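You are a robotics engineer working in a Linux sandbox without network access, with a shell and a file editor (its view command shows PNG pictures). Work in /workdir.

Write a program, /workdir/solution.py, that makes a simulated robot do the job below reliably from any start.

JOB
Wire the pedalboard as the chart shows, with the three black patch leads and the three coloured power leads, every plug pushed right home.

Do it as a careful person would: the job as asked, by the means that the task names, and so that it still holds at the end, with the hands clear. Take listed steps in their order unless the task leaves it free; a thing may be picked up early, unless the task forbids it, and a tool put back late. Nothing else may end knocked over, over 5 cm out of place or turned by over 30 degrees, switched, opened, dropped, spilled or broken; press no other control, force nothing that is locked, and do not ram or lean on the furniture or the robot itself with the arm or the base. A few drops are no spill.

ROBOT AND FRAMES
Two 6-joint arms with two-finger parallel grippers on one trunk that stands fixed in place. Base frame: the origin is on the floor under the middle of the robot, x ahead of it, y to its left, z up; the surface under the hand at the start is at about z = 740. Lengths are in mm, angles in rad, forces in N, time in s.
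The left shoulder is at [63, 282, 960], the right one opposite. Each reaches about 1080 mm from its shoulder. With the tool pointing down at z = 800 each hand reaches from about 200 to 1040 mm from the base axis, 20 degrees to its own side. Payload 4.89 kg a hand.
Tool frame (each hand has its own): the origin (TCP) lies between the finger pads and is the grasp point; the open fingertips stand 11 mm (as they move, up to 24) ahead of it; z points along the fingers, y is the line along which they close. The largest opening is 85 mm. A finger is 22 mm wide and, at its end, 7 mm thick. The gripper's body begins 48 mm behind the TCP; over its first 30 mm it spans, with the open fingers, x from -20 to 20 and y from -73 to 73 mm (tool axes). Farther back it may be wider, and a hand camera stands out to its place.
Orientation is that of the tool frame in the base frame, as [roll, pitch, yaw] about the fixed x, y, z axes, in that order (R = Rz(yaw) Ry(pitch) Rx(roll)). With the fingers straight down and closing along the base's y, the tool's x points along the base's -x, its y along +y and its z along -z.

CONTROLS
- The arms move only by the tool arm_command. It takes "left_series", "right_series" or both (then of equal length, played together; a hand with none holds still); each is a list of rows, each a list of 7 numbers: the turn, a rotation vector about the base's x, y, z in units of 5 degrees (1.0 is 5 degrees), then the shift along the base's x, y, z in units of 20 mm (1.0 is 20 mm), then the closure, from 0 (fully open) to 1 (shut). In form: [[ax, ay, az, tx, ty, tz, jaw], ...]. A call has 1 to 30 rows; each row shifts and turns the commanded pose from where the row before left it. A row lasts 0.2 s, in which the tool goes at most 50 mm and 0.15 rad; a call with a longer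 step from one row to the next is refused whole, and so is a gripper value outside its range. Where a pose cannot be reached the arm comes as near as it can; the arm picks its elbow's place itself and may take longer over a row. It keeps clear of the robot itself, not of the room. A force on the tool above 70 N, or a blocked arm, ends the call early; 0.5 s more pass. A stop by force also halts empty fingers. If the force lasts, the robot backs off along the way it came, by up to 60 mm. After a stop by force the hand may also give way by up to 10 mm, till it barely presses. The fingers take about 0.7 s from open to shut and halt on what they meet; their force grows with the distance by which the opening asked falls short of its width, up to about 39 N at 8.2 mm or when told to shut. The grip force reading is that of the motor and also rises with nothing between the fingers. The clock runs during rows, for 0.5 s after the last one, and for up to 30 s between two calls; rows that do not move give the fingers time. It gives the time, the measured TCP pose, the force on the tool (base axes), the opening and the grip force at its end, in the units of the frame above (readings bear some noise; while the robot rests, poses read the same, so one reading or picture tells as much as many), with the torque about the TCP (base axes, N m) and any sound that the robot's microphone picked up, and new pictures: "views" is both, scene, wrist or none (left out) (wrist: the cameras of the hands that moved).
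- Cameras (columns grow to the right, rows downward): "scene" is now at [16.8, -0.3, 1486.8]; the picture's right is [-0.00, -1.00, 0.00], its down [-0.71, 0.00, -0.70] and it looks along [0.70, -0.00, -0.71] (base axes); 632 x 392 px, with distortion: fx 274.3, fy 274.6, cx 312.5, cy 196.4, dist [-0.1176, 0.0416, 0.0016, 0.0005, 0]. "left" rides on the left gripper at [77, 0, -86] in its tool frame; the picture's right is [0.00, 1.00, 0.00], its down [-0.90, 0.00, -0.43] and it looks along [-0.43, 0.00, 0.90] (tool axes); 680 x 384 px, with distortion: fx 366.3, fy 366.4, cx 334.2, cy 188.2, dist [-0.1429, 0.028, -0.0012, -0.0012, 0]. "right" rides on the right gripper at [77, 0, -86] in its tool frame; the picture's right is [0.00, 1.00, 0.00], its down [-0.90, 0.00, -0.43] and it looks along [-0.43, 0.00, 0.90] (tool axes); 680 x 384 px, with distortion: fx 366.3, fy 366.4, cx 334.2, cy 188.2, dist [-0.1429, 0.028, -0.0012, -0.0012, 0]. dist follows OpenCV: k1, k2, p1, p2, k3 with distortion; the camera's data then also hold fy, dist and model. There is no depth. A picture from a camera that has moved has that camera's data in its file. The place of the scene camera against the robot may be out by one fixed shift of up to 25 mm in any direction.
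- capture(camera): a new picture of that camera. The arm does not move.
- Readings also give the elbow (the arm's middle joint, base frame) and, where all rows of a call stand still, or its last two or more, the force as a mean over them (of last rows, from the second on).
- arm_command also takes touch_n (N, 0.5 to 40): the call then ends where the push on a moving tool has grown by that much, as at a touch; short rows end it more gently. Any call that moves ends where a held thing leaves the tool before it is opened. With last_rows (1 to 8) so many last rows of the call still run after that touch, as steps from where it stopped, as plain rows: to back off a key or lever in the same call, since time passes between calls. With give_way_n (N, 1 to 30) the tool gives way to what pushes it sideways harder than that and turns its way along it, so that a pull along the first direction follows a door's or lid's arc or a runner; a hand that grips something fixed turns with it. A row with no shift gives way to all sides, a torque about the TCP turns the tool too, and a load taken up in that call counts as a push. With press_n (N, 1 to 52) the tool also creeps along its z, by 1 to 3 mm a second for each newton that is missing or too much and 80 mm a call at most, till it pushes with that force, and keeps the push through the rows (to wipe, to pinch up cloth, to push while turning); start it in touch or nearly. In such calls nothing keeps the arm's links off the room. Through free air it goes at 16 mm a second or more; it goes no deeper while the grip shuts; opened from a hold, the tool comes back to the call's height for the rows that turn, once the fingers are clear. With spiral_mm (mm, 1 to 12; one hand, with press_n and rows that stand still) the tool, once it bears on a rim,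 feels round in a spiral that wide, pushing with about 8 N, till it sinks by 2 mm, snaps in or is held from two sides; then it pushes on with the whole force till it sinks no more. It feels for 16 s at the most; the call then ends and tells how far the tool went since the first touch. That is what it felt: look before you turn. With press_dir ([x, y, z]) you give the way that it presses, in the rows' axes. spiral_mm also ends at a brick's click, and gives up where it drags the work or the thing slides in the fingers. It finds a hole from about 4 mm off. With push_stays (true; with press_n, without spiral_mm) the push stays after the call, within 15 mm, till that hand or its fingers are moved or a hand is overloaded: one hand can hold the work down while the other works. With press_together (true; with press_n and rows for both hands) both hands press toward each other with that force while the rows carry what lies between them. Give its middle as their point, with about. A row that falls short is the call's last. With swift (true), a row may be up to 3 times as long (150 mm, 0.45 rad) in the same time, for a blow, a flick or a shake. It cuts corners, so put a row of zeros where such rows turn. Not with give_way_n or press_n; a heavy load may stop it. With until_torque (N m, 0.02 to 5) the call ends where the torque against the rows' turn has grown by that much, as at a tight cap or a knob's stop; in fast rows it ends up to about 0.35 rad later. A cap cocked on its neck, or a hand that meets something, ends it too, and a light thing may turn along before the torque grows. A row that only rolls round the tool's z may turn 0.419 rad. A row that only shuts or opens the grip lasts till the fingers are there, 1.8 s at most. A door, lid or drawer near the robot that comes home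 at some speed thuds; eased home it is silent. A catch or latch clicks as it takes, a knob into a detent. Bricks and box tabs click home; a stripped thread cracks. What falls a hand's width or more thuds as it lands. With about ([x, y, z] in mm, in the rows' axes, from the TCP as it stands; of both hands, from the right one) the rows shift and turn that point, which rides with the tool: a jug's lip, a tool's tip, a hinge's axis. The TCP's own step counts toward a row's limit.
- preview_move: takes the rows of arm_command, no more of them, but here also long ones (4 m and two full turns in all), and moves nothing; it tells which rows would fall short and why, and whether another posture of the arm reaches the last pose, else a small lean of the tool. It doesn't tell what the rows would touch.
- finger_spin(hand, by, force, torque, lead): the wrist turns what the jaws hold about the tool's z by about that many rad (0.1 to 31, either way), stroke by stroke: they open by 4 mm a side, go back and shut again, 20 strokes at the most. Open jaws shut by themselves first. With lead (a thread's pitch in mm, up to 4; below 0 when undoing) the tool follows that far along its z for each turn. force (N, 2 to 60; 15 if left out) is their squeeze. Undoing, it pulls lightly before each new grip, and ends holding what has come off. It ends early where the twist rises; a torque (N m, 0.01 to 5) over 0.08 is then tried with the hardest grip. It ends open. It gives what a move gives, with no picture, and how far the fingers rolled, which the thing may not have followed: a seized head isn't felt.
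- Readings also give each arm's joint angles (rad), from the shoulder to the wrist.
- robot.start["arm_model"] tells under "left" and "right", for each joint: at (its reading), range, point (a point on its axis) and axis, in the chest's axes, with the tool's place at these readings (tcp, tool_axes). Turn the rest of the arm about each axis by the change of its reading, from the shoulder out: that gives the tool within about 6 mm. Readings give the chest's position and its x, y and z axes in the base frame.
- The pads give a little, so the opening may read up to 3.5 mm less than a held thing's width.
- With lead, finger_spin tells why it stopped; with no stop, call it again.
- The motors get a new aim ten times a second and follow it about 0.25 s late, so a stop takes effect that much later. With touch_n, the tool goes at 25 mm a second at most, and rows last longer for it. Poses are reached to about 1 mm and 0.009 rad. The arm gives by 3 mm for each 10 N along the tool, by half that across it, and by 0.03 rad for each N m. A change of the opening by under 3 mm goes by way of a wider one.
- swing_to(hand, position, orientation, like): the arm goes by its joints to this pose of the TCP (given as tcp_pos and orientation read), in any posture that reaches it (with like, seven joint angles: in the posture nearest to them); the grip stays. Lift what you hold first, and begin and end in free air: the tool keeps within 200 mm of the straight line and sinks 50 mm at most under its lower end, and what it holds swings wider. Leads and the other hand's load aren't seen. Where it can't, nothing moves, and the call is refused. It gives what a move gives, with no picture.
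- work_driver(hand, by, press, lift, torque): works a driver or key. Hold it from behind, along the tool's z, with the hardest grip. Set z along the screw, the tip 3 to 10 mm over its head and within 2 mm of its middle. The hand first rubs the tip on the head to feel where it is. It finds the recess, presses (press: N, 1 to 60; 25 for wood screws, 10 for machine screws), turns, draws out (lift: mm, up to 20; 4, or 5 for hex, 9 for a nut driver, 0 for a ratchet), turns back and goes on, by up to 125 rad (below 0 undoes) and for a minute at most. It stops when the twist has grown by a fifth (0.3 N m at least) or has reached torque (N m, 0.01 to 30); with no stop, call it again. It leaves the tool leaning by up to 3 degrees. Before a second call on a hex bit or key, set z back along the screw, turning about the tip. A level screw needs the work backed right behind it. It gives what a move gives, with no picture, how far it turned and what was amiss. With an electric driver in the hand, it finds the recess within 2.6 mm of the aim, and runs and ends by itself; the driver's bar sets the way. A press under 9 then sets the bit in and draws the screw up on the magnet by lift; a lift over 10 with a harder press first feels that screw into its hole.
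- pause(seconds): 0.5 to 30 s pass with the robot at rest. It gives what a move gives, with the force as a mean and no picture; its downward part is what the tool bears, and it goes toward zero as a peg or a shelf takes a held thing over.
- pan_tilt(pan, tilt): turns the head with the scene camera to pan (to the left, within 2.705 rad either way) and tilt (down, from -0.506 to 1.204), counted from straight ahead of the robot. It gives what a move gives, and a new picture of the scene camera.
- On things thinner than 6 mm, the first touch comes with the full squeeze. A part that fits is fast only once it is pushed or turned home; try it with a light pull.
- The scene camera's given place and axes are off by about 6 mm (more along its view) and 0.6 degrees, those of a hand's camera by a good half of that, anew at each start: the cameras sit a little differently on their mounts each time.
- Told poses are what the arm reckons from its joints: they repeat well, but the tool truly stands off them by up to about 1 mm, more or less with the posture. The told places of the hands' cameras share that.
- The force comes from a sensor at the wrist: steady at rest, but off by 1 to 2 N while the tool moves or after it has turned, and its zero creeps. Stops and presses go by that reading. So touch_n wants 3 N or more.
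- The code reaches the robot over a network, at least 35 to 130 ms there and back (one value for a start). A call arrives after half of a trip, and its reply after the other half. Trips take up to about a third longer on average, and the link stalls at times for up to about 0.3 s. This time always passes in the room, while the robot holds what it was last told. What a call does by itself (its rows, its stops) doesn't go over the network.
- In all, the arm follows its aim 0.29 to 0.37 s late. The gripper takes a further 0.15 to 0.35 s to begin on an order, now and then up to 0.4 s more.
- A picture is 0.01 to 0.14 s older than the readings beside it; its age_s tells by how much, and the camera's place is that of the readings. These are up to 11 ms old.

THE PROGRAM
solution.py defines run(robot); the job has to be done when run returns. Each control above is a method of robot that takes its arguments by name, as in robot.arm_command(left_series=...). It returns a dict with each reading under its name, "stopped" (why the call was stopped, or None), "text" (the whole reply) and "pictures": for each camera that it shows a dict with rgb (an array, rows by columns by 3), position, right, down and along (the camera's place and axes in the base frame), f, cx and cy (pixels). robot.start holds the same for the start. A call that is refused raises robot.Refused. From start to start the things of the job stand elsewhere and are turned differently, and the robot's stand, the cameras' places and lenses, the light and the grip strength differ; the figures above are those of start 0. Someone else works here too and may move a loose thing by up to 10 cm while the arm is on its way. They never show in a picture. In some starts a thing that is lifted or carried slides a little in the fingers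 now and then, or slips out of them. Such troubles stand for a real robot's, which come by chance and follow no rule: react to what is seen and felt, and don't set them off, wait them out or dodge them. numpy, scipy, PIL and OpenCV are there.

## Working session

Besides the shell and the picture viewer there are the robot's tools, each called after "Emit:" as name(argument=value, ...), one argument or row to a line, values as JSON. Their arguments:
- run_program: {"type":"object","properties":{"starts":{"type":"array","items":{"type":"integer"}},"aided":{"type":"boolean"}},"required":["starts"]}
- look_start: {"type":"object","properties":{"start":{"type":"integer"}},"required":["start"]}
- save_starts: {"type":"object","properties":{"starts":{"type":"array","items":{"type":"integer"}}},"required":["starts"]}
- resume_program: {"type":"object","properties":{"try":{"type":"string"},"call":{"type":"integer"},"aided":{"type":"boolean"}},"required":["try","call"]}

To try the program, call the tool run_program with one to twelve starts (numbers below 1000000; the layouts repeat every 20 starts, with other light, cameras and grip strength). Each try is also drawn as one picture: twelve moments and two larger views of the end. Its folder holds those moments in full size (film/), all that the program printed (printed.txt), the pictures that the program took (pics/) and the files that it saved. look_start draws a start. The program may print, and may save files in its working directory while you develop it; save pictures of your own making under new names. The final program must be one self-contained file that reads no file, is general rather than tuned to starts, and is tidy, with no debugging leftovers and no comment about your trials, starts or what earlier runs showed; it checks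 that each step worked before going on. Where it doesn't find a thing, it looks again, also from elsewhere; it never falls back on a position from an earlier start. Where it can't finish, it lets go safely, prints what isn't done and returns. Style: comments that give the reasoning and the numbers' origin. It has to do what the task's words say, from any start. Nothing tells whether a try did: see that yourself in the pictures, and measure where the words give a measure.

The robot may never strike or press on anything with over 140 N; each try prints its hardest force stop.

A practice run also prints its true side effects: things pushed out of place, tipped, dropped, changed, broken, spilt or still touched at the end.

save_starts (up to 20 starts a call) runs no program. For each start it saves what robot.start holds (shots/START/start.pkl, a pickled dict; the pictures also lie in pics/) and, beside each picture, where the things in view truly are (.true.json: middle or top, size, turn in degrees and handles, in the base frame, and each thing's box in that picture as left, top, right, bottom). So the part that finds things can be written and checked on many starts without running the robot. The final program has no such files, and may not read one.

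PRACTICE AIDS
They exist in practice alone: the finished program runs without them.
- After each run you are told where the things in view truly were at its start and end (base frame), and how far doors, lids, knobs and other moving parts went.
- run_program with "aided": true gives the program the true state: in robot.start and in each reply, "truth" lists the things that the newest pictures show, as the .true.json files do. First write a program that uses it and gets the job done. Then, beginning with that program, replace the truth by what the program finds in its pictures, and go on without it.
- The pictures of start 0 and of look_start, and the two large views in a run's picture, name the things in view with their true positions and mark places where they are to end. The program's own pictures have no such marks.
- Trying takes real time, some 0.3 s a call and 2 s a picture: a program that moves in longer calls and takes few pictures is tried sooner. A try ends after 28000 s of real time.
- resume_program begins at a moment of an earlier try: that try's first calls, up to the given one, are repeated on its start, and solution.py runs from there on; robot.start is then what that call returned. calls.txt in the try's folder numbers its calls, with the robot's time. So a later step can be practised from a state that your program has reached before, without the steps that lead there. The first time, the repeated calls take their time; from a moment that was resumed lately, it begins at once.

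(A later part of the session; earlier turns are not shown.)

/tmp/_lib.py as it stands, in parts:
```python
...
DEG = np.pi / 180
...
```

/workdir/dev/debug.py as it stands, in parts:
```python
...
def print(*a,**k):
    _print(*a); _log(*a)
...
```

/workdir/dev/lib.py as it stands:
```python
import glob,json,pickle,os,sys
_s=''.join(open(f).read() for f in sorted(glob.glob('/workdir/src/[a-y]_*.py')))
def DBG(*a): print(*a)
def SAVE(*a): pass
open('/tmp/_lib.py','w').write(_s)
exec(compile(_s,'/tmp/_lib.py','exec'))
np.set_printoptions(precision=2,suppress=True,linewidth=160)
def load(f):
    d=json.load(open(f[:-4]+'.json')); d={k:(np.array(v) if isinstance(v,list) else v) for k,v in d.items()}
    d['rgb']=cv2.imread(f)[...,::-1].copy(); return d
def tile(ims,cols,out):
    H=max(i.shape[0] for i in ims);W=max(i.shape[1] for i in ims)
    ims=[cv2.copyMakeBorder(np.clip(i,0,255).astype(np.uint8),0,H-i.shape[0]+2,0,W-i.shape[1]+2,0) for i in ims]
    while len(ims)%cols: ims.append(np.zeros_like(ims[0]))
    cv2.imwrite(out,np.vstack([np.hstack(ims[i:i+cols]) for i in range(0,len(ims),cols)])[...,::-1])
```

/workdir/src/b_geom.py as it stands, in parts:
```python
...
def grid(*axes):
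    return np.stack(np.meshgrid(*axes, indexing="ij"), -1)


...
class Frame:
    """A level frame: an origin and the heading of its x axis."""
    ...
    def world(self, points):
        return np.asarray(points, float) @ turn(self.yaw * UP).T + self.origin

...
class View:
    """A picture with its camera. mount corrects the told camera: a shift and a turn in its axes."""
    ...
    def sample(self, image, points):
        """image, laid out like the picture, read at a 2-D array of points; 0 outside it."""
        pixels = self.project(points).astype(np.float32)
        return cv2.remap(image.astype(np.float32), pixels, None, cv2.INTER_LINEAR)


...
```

Emit:
run_program(
  starts=[3,7,13,12,16,8],
  aided=true,
)

```text
start 3: the program ran to its end; ended at 65 s after 21 calls; force stops 0; side effects: none; picture: runs/007_start3/film.png
truly, at the start (base frame, mm): black patch lead middle [665.0, 350.0, 744.0]; patch plug middle [753.0, 315.0, 746.0], turned -122.0 degrees; patch plug middle [735.0, 286.0, 746.0], turned -122.0 degrees; black patch lead middle [845.0, 416.0, 744.0]; patch plug middle [938.0, 404.0, 746.0], turned -108.0 degrees; patch plug middle [928.0, 372.0, 746.0], turned -108.0 degrees; black patch lead middle [818.0, 538.0, 744.0]; patch plug middle [907.0, 506.0, 746.0], turned -120.0 degrees; patch plug middle [890.0, 477.0, 746.0], turned -120.0 degrees; green power lead middle [668.0, -230.0, 744.0]; green power plug middle [762.0, -244.0, 745.0], turned -110.0 degrees; green power plug middle [731.0, -292.0, 745.0], turned -115.0 degrees; blue power lead middle [743.0, -253.0, 742.0]; blue power plug middle [870.0, -279.0, 745.0], turned -110.0 degrees; blue power plug middle [836.0, -303.0, 745.0], turned -93.0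 degrees; orange power lead middle [857.0, -467.0, 742.0]
truly, at the end (base frame, mm): black patch lead middle [665.0, 350.0, 744.0]; patch plug middle [753.0, 315.0, 746.0], turned -122.0 degrees; patch plug middle [735.0, 286.0, 746.0], turned -122.0 degrees; black patch lead middle [845.0, 416.0, 744.0]; patch plug middle [938.0, 404.0, 746.0], turned -108.0 degrees; patch plug middle [928.0, 372.0, 746.0], turned -108.0 degrees; black patch lead middle [818.0, 538.0, 744.0]; patch plug middle [907.0, 506.0, 746.0], turned -120.0 degrees; patch plug middle [890.0, 477.0, 746.0], turned -120.0 degrees; green power lead middle [668.0, -230.0, 744.0]; green power plug middle [762.0, -244.0, 745.0], turned -110.0 degrees; green power plug middle [731.0, -292.0, 745.0], turned -115.0 degrees; blue power lead middle [743.0, -253.0, 742.0]; orange power lead middle [857.0, -467.0, 742.0]; burnt valve middle [490.0, -660.0, 796.0], turned -65.0 degrees

start 7: the program ran to its end; ended at 63 s after 21 calls; force stops 0; side effects: none; picture: runs/007_start7/film.png
truly, at the start (base frame, mm): black patch lead middle [720.0, 312.0, 744.0]; patch plug middle [813.0, 327.0, 746.0], turned -91.0 degrees; patch plug middle [812.0, 293.0, 746.0], turned -91.0 degrees; black patch lead middle [842.0, 431.0, 747.0]; patch plug middle [928.0, 394.0, 747.0], turned -125.0 degrees; patch plug middle [912.0, 367.0, 747.0], turned -122.0 degrees; black patch lead middle [868.0, 443.0, 745.0]; patch plug middle [936.0, 510.0, 747.0], turned -56.0 degrees; patch plug middle [960.0, 469.0, 746.0], turned -63.0 degrees; green power lead middle [683.0, -287.0, 743.0]; green power plug middle [769.0, -261.0, 745.0], turned -84.0 degrees; green power plug middle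 [772.0, -295.0, 745.0], turned -84.0 degrees; blue power lead middle [840.0, -353.0, 742.0]; blue power plug middle [927.0, -271.0, 745.0], turned -55.0 degrees; blue power plug middle [946.0, -298.0, 745.0], turned -55.0 degrees; orange power lead middle [895.0, -306.0, 743.0]
truly, at the end (base frame, mm): black patch lead middle [720.0, 312.0, 744.0]; patch plug middle [813.0, 327.0, 746.0], turned -91.0 degrees; patch plug middle [812.0, 293.0, 746.0], turned -91.0 degrees; black patch lead middle [842.0, 431.0, 747.0]; patch plug middle [928.0, 394.0, 747.0], turned -125.0 degrees; patch plug middle [912.0, 367.0, 747.0], turned -122.0 degrees; black patch lead middle [868.0, 443.0, 745.0]; patch plug middle [936.0, 510.0, 747.0], turned -56.0 degrees; patch plug middle [960.0, 469.0, 746.0], turned -63.0 degrees; green power lead middle [683.0, -287.0, 743.0]; green power plug middle [769.0, -261.0, 745.0], turned -84.0 degrees; green power plug middle [772.0, -295.0, 745.0], turned -84.0 degrees; blue power lead middle [840.0, -353.0, 742.0]; blue power plug middle [927.0, -271.0, 745.0], turned -55.0 degrees; blue power plug middle [946.0, -298.0, 745.0], turned -55.0 degrees; orange power lead middle [895.0, -306.0, 743.0]

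start 13: the program ran to its end; ended at 63 s after 21 calls; force stops 0; side effects: none; picture: runs/007_start13/film.png
truly, at the start (base frame, mm): black patch lead middle [496.0, 298.0, 744.0]; patch plug middle [586.0, 326.0, 746.0], turned -83.0 degrees; patch plug middle [590.0, 292.0, 746.0], turned -83.0 degrees; black patch lead middle [612.0, 365.0, 744.0]; patch plug middle [701.0, 336.0, 746.0], turned -119.0 degrees; patch plug middle [685.0, 306.0, 746.0], turned -119.0 degrees; black patch lead middle [608.0, 524.0, 744.0]; patch plug middle [701.0, 509.0, 746.0], turned -109.0 degrees; patch plug middle [690.0, 477.0, 746.0], turned -109.0 degrees; green power lead middle [671.0, -296.0, 742.0]; green power plug middle [745.0, -262.0, 745.0], turned -60.0 degrees; green power plug middle [762.0, -291.0, 745.0], turned -60.0 degrees; blue power lead middle [516.0, -357.0, 742.0]; blue power plug middle [630.0, -321.0, 745.0], turned -81.0 degrees; blue power plug middle [635.0, -355.0, 745.0], turned -81.0 degrees; orange power lead middle [634.0, -402.0, 742.0]
truly, at the end (base frame, mm): black patch lead middle [496.0, 298.0, 744.0]; patch plug middle [586.0, 326.0, 746.0], turned -83.0 degrees; patch plug middle [590.0, 292.0, 746.0], turned -83.0 degrees; black patch lead middle [612.0, 365.0, 744.0]; patch plug middle [701.0, 336.0, 746.0], turned -119.0 degrees; patch plug middle [685.0, 306.0, 746.0], turned -119.0 degrees; black patch lead middle [608.0, 524.0, 744.0]; patch plug middle [701.0, 509.0, 746.0], turned -109.0 degrees; patch plug middle [690.0, 477.0, 746.0], turned -109.0 degrees; green power lead middle [671.0, -296.0, 742.0]; green power plug middle [745.0, -262.0, 745.0], turned -60.0 degrees; green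 power plug middle [762.0, -291.0, 745.0], turned -60.0 degrees; blue power lead middle [516.0, -357.0, 742.0]; blue power plug middle [630.0, -321.0, 745.0], turned -81.0 degrees; blue power plug middle [635.0, -355.0, 745.0], turned -81.0 degrees; orange power lead middle [634.0, -402.0, 742.0]

start 12: the program ran to its end; ended at 64 s after 21 calls; force stops 0; side effects: none; picture: runs/007_start12/film.png
truly, at the start (base frame, mm): black patch lead middle [632.0, 258.0, 744.0]; patch plug middle [726.0, 269.0, 746.0], turned -94.0 degrees; patch plug middle [724.0, 235.0, 746.0], turned -94.0 degrees; black patch lead middle [828.0, 377.0, 744.0]; patch plug middle [913.0, 337.0, 746.0], turned -125.0 degrees; patch plug middle [894.0, 309.0, 746.0], turned -125.0 degrees; black patch lead middle [658.0, 435.0, 744.0]; patch plug middle [751.0, 451.0, 746.0], turned -91.0 degrees; patch plug middle [750.0, 417.0, 746.0], turned -91.0 degrees; green power lead middle [667.0, -340.0, 743.0]; green power plug middle [753.0, -312.0, 745.0], turned -83.0 degrees; green power plug middle [757.0, -346.0, 745.0], turned -83.0 degrees; blue power lead middle [752.0, -387.0, 742.0]; blue power plug middle [844.0, -311.0, 745.0], turned -59.0 degrees; blue power plug middle [862.0, -340.0, 745.0], turned -59.0 degrees; orange power lead middle [937.0, -393.0, 742.0]
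truly, at the end (base frame, mm): black patch lead middle [632.0, 258.0, 744.0]; patch plug middle [726.0, 269.0, 746.0], turned -94.0 degrees; patch plug middle [724.0, 235.0, 746.0], turned -94.0 degrees; black patch lead middle [828.0, 377.0, 744.0]; patch plug middle [913.0, 337.0, 746.0], turned -125.0 degrees; patch plug middle [894.0, 309.0, 746.0], turned -125.0 degrees; black patch lead middle [658.0, 435.0, 744.0]; patch plug middle [751.0, 451.0, 746.0], turned -91.0 degrees; patch plug middle [750.0, 417.0, 746.0], turned -91.0 degrees; green power lead middle [667.0, -340.0, 743.0]; green power plug middle [753.0, -312.0, 745.0], turned -83.0 degrees; green power plug middle [757.0, -346.0, 745.0], turned -83.0 degrees; blue power lead middle [752.0, -387.0, 742.0]; blue power plug middle [844.0, -311.0, 745.0], turned -59.0 degrees; blue power plug middle [862.0, -340.0, 745.0], turned -59.0 degrees; orange power lead middle [937.0, -393.0, 742.0]

start 16: the program ran to its end; ended at 63 s after 21 calls; force stops 0; side effects: none; picture: runs/007_start16/film.png
truly, at the start (base frame, mm): black patch lead middle [635.0, 266.0, 744.0]; patch plug middle [728.0, 277.0, 746.0], turned -93.0 degrees; patch plug middle [726.0, 244.0, 746.0], turned -93.0 degrees; black patch lead middle [535.0, 291.0, 747.0]; patch plug middle [613.0, 335.0, 747.0], turned 128.0 degrees; patch plug middle [625.0, 304.0, 748.0], turned 92.0 degrees; black patch lead middle [590.0, 404.0, 744.0]; patch plug middle [676.0, 446.0, 746.0], turned -73.0 degrees; patch plug middle [682.0, 414.0, 746.0], turned -73.0 degrees; green power lead middle [769.0, -299.0, 743.0]; green power plug middle [858.0, -308.0, 745.0], turned -107.0 degrees; green power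 plug middle [848.0, -341.0, 745.0], turned -106.0 degrees; blue power lead middle [604.0, -353.0, 743.0]; blue power plug middle [720.0, -321.0, 745.0], turned -81.0 degrees; blue power plug middle [723.0, -365.0, 745.0], turned -95.0 degrees; orange power lead middle [770.0, -374.0, 742.0]
truly, at the end (base frame, mm): black patch lead middle [635.0, 266.0, 744.0]; patch plug middle [728.0, 277.0, 746.0], turned -93.0 degrees; patch plug middle [726.0, 244.0, 746.0], turned -93.0 degrees; black patch lead middle [535.0, 291.0, 747.0]; patch plug middle [613.0, 335.0, 747.0], turned 128.0 degrees; patch plug middle [625.0, 304.0, 748.0], turned 92.0 degrees; black patch lead middle [590.0, 404.0, 744.0]; patch plug middle [676.0, 446.0, 746.0], turned -73.0 degrees; patch plug middle [682.0, 414.0, 746.0], turned -73.0 degrees; green power lead middle [769.0, -299.0, 743.0]; green power plug middle [858.0, -308.0, 745.0], turned -107.0 degrees; green power plug middle [848.0, -341.0, 745.0], turned -106.0 degrees; blue power lead middle [604.0, -353.0, 743.0]; blue power plug middle [720.0, -321.0, 745.0], turned -81.0 degrees; blue power plug middle [723.0, -365.0, 745.0], turned -95.0 degrees; orange power lead middle [770.0, -374.0, 742.0]

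start 8: the program ran to its end; ended at 63 s after 21 calls; force stops 0; side effects: none; picture: runs/007_start8/film.png
truly, at the start (base frame, mm): black patch lead middle [608.0, 317.0, 744.0]; patch plug middle [701.0, 332.0, 746.0], turned -91.0 degrees; patch plug middle [700.0, 298.0, 746.0], turned -91.0 degrees; black patch lead middle [510.0, 380.0, 744.0]; patch plug middle [604.0, 390.0, 746.0], turned -94.0 degrees; patch plug middle [601.0, 356.0, 746.0], turned -94.0 degrees; black patch lead middle [695.0, 366.0, 744.0]; patch plug middle [768.0, 422.0, 746.0], turned -57.0 degrees; patch plug middle [787.0, 393.0, 746.0], turned -56.0 degrees; green power lead middle [565.0, -264.0, 743.0]; green power plug middle [655.0, -264.0, 745.0], turned -101.0 degrees; green power plug middle [648.0, -297.0, 745.0], turned -100.0 degrees; blue power lead middle [606.0, -363.0, 742.0]; blue power plug middle [720.0, -326.0, 745.0], turned -80.0 degrees; blue power plug middle [726.0, -359.0, 745.0], turned -80.0 degrees; orange power lead middle [798.0, -251.0, 743.0]
truly, at the end (base frame, mm): black patch lead middle [608.0, 317.0, 744.0]; patch plug middle [701.0, 332.0, 746.0], turned -91.0 degrees; patch plug middle [700.0, 298.0, 746.0], turned -91.0 degrees; black patch lead middle [510.0, 380.0, 744.0]; patch plug middle [604.0, 390.0, 746.0], turned -94.0 degrees; patch plug middle [601.0, 356.0, 746.0], turned -94.0 degrees; black patch lead middle [695.0, 366.0, 744.0]; patch plug middle [768.0, 422.0, 746.0], turned -57.0 degrees; patch plug middle [787.0, 393.0, 746.0], turned -56.0 degrees; green power lead middle [565.0, -264.0, 743.0]; green power plug middle [655.0, -264.0, 745.0], turned -101.0 degrees; green power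 plug middle [648.0, -297.0, 745.0], turned -100.0 degrees; blue power lead middle [606.0, -363.0, 742.0]; blue power plug middle [720.0, -326.0, 745.0], turned -80.0 degrees; blue power plug middle [726.0, -359.0, 745.0], turned -80.0 degrees; orange power lead middle [798.0, -251.0, 743.0]
```

```bash
cd /workdir; for r in runs/007*; do echo $r; grep sockets $r/log.txt | sed -n '5p;10p'; grep stopped $r/log.txt; tail -1 $r/log.txt | cut -c1-30; done
```

```text
runs/007_start12
   # sockets 49 1.0 0.2 [765.  -34.3 738.6] -3.33 [ 0.8  1.2 -9.8] [-0.1 -0.   0.3]
   # sockets 48 1.0 0.15 [764.7 -35.8 739.3] -3.18 [ 2.6 -0.5  4.5] [ 0.5  0.1 -0.2]
> 21 t=64.4 r=96 arm r n=14  p
runs/007_start13
   # sockets 50 1.0 0.2 [550.   29.8 739.6] -0.29 [-3.3 -0.  -1.1] [ 0.2 -0.1 -0.1]
   # sockets 49 1.0 0.19 [549.8  29.5 739.7] -0.35 [1.1 3.5 1.7] [ 0.3  0.2 -0.3]
> 21 t=62.8 r=94 arm r n=9  p=
runs/007_start16
   # sockets 50 1.0 0.18 [655.1 -27.5 739.2] 2.72 [-1.4 -0.9 -8.4] [0.1 0.  0.1]
   # sockets 49 1.0 0.14 [656.3 -29.6 739.3] 2.64 [ 2.3 -1.5 -2. ] [ 0.3 -0.1  0. ]
> 21 t=63.0 r=95 arm r n=12  p
runs/007_start3
   # sockets 48 1.0 0.27 [810.4  26.9 739.1] -2.64 [ 4.1 -2.5 -1.8] [-0.4 -0.3 -0.2]
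   # sockets 46 1.0 0.25 [811.6  25.  738. ] -2.6 [-3.7  0.4  1.1] [-0.1 -0.2  0. ]
> 21 t=65.3 r=98 arm r n=15  p
runs/007_start7
   # sockets 50 1.0 0.23 [795.3  30.7 738.3] -6.51 [-2.3  1.7 -2. ] [-0.  -0.1  0.2]
   # sockets 48 1.0 0.27 [795.1  31.  739. ] -6.54 [-1.9 -3.8  2.1] [ 0.  -0.1 -0.1]
> 21 t=63.3 r=98 arm r n=14  p
runs/007_start8
   # sockets 48 1.0 0.2 [626.6  21.8 739.2] -8.91 [ 1.6  0.8 -0.1] [-0.1 -0.   0.3]
   # sockets 45 1.0 0.22 [626.8  21.3 739.4] -8.8 [-4.   2.2  7.1] [ 0.  -0.5  0.4]
> 21 t=63.4 r=97 arm r n=9  p=
```

```bash
cd /workdir; cat >> dev/lib.py <<'EOF'
def lv(f):
    d=pickle.load(open(f,'rb')); v=View(d['picture'],d['mount']); v.d=d
    v.board=Frame(*d['board']) if d['board'] else None
    if 'finger_boxes' in globals(): v.fingers=[b@d['axes'].T+d['position'] for b in finger_boxes(float(d['width']))]
    return v
EOF
cat > dev/t3.py <<'EOF'
from lib import *
ims=[]
for s in (3,7,12,16):
    for ks in ((7,8,9),(16,17,18)):
      for k in ks[1:]:
        v=lv(f'runs/007_start{s}/view{k:03d}.pkl'); ims.append(cv2.resize(v.rgb[::-1,::-1],None,fx=.7,fy=.7,interpolation=cv2.INTER_AREA))
tile(ims,4,'v/a.png')
EOF
python3 dev/t3.py; python3 - <<'EOF'
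import pickle,glob
S={}
for f in glob.glob('/workdir/runs/007_start*/view*.pkl'):
    for t in pickle.load(open(f,'rb'))['truth']:
        if 'lead' not in t['name'] and ('plug' not in t['name'] or 'orange' in t['name']): S[(f.split('/')[3],t['name'],str(t['centre']))]=(t.get('size'),t.get('yaw'))
for k in sorted(S): print(k,S[k])
EOF
```

```text
('007_start3', 'orange power plug', '[1000.0, -422.0, 745.0]') ([10.0, 10.0, 44.0], -66.0)
('007_start3', 'orange power plug', '[986.0, -391.0, 745.0]') ([10.0, 10.0, 44.0], -66.0)
('007_start3', 'pedalboard', '[871.0, 23.0, 779.0]') ([470.0, 128.0, 79.0], -93.0)
('007_start3', 'wiring chart', '[1073.0, 25.0, 873.0]') ([420.0, 193.0, 265.0], -88.0)
```

View /workdir/v/a.png

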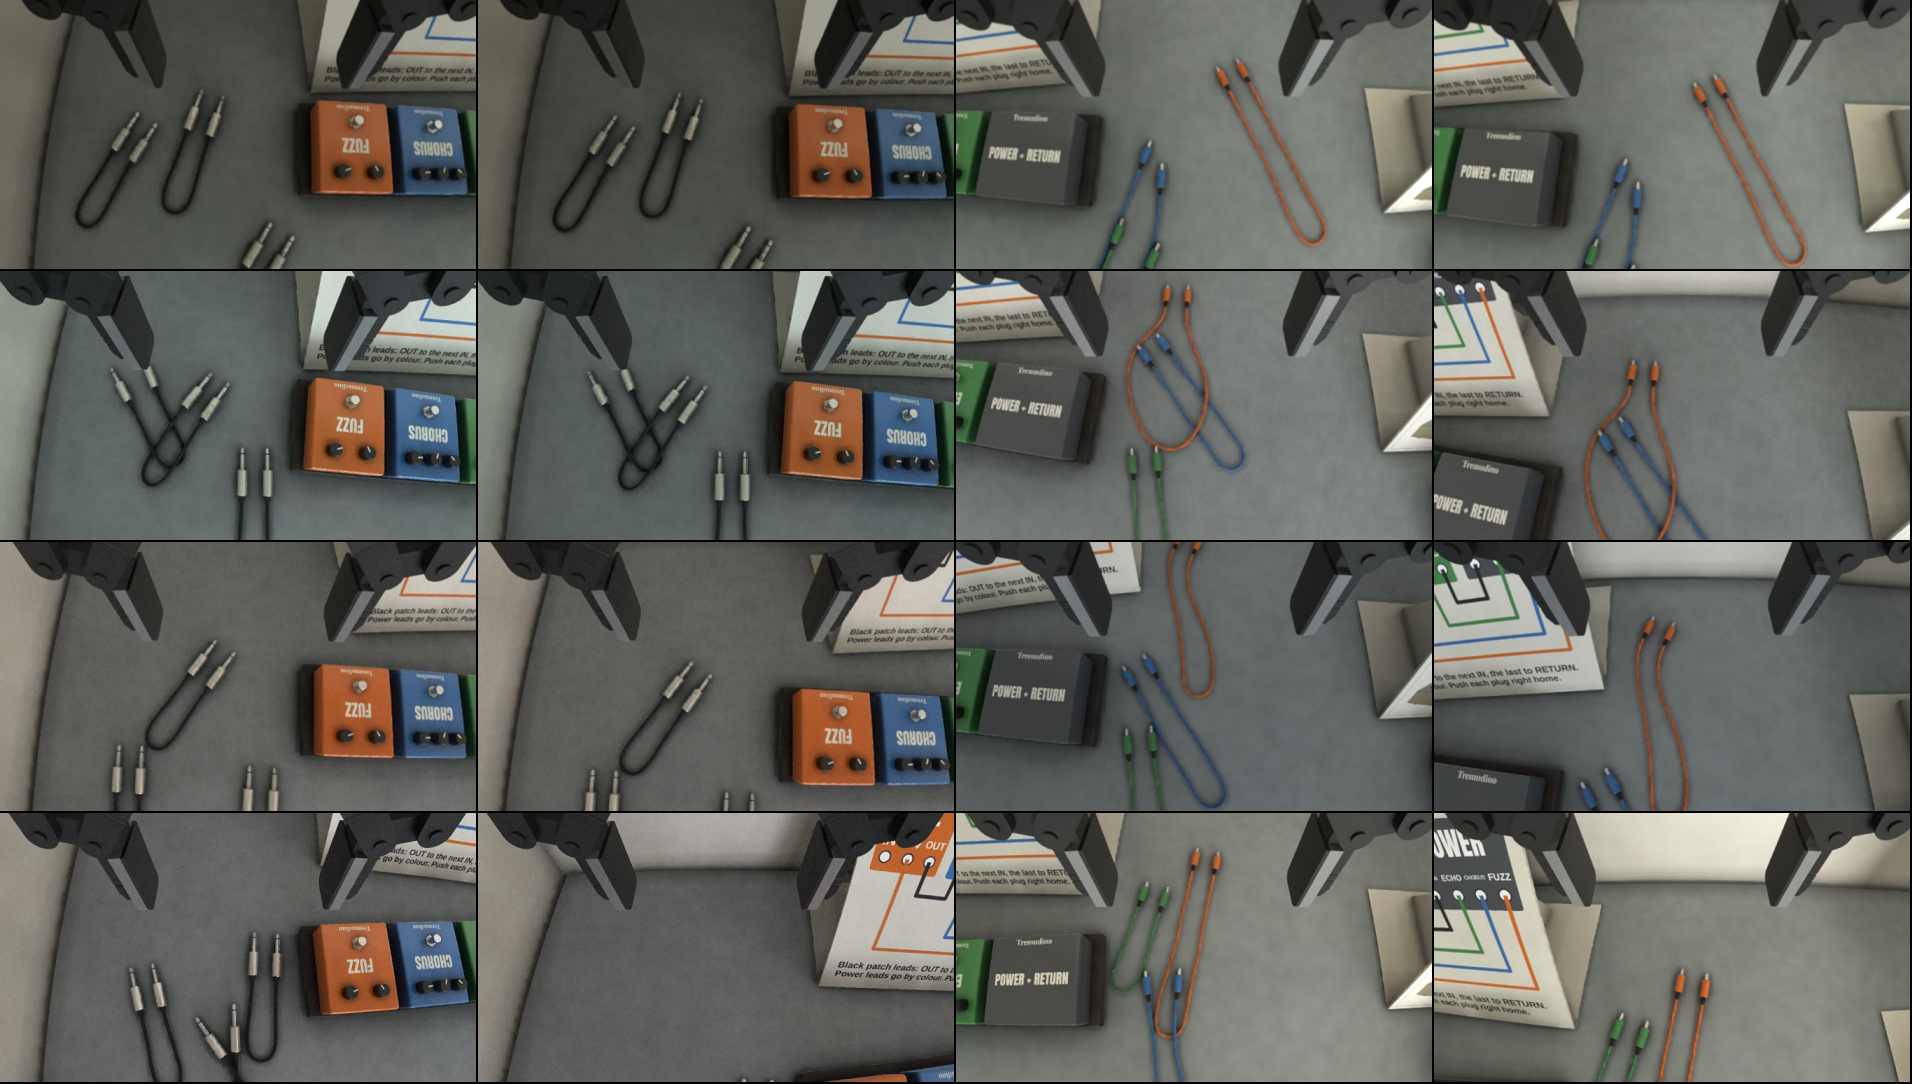

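```bash
cd /workdir; cat > dev/t4.py <<'EOF'
from lib import *
m=np.r_[-2.52,-.47,-7.5,np.radians([-.11,-.1,-.12])]
ims=[]
def strip(v,c,yaw,z):
    f=Frame(np.array([*c,z]),yaw*DEG)
    im=v.sample(v.rgb,f.world(grid(np.arange(-50,50,.125),np.arange(-12,12,.125),[0])[:,:,0])).transpose(1,0,2).copy()*1.3
    for x in range(0,800,16): im[:(14 if x%80==0 else 6),x]=(255,255,0)
    ims.append(im)
strip(View(load('runs/003_start1/pics/016_left.png'),m),(649,449),-18,746.3)
strip(View(load('runs/003_start1/pics/016_left.png'),m),(713,359),-14,746.3)
strip(View(load('runs/003_start1/pics/014_left.png'),m),(713,359),-14,746.3)
strip(View(load('runs/003_start1/pics/020_right.png')),(709,-270),7,745)
strip(lv('runs/007_start3/view017.pkl'),(836,-303),-3,743)
strip(lv('runs/007_start7/view017.pkl'),(927,-271),35,744)
tile(ims,2,'v/a.png')
EOF
python3 dev/t4.py
```

```text
(no output)
```

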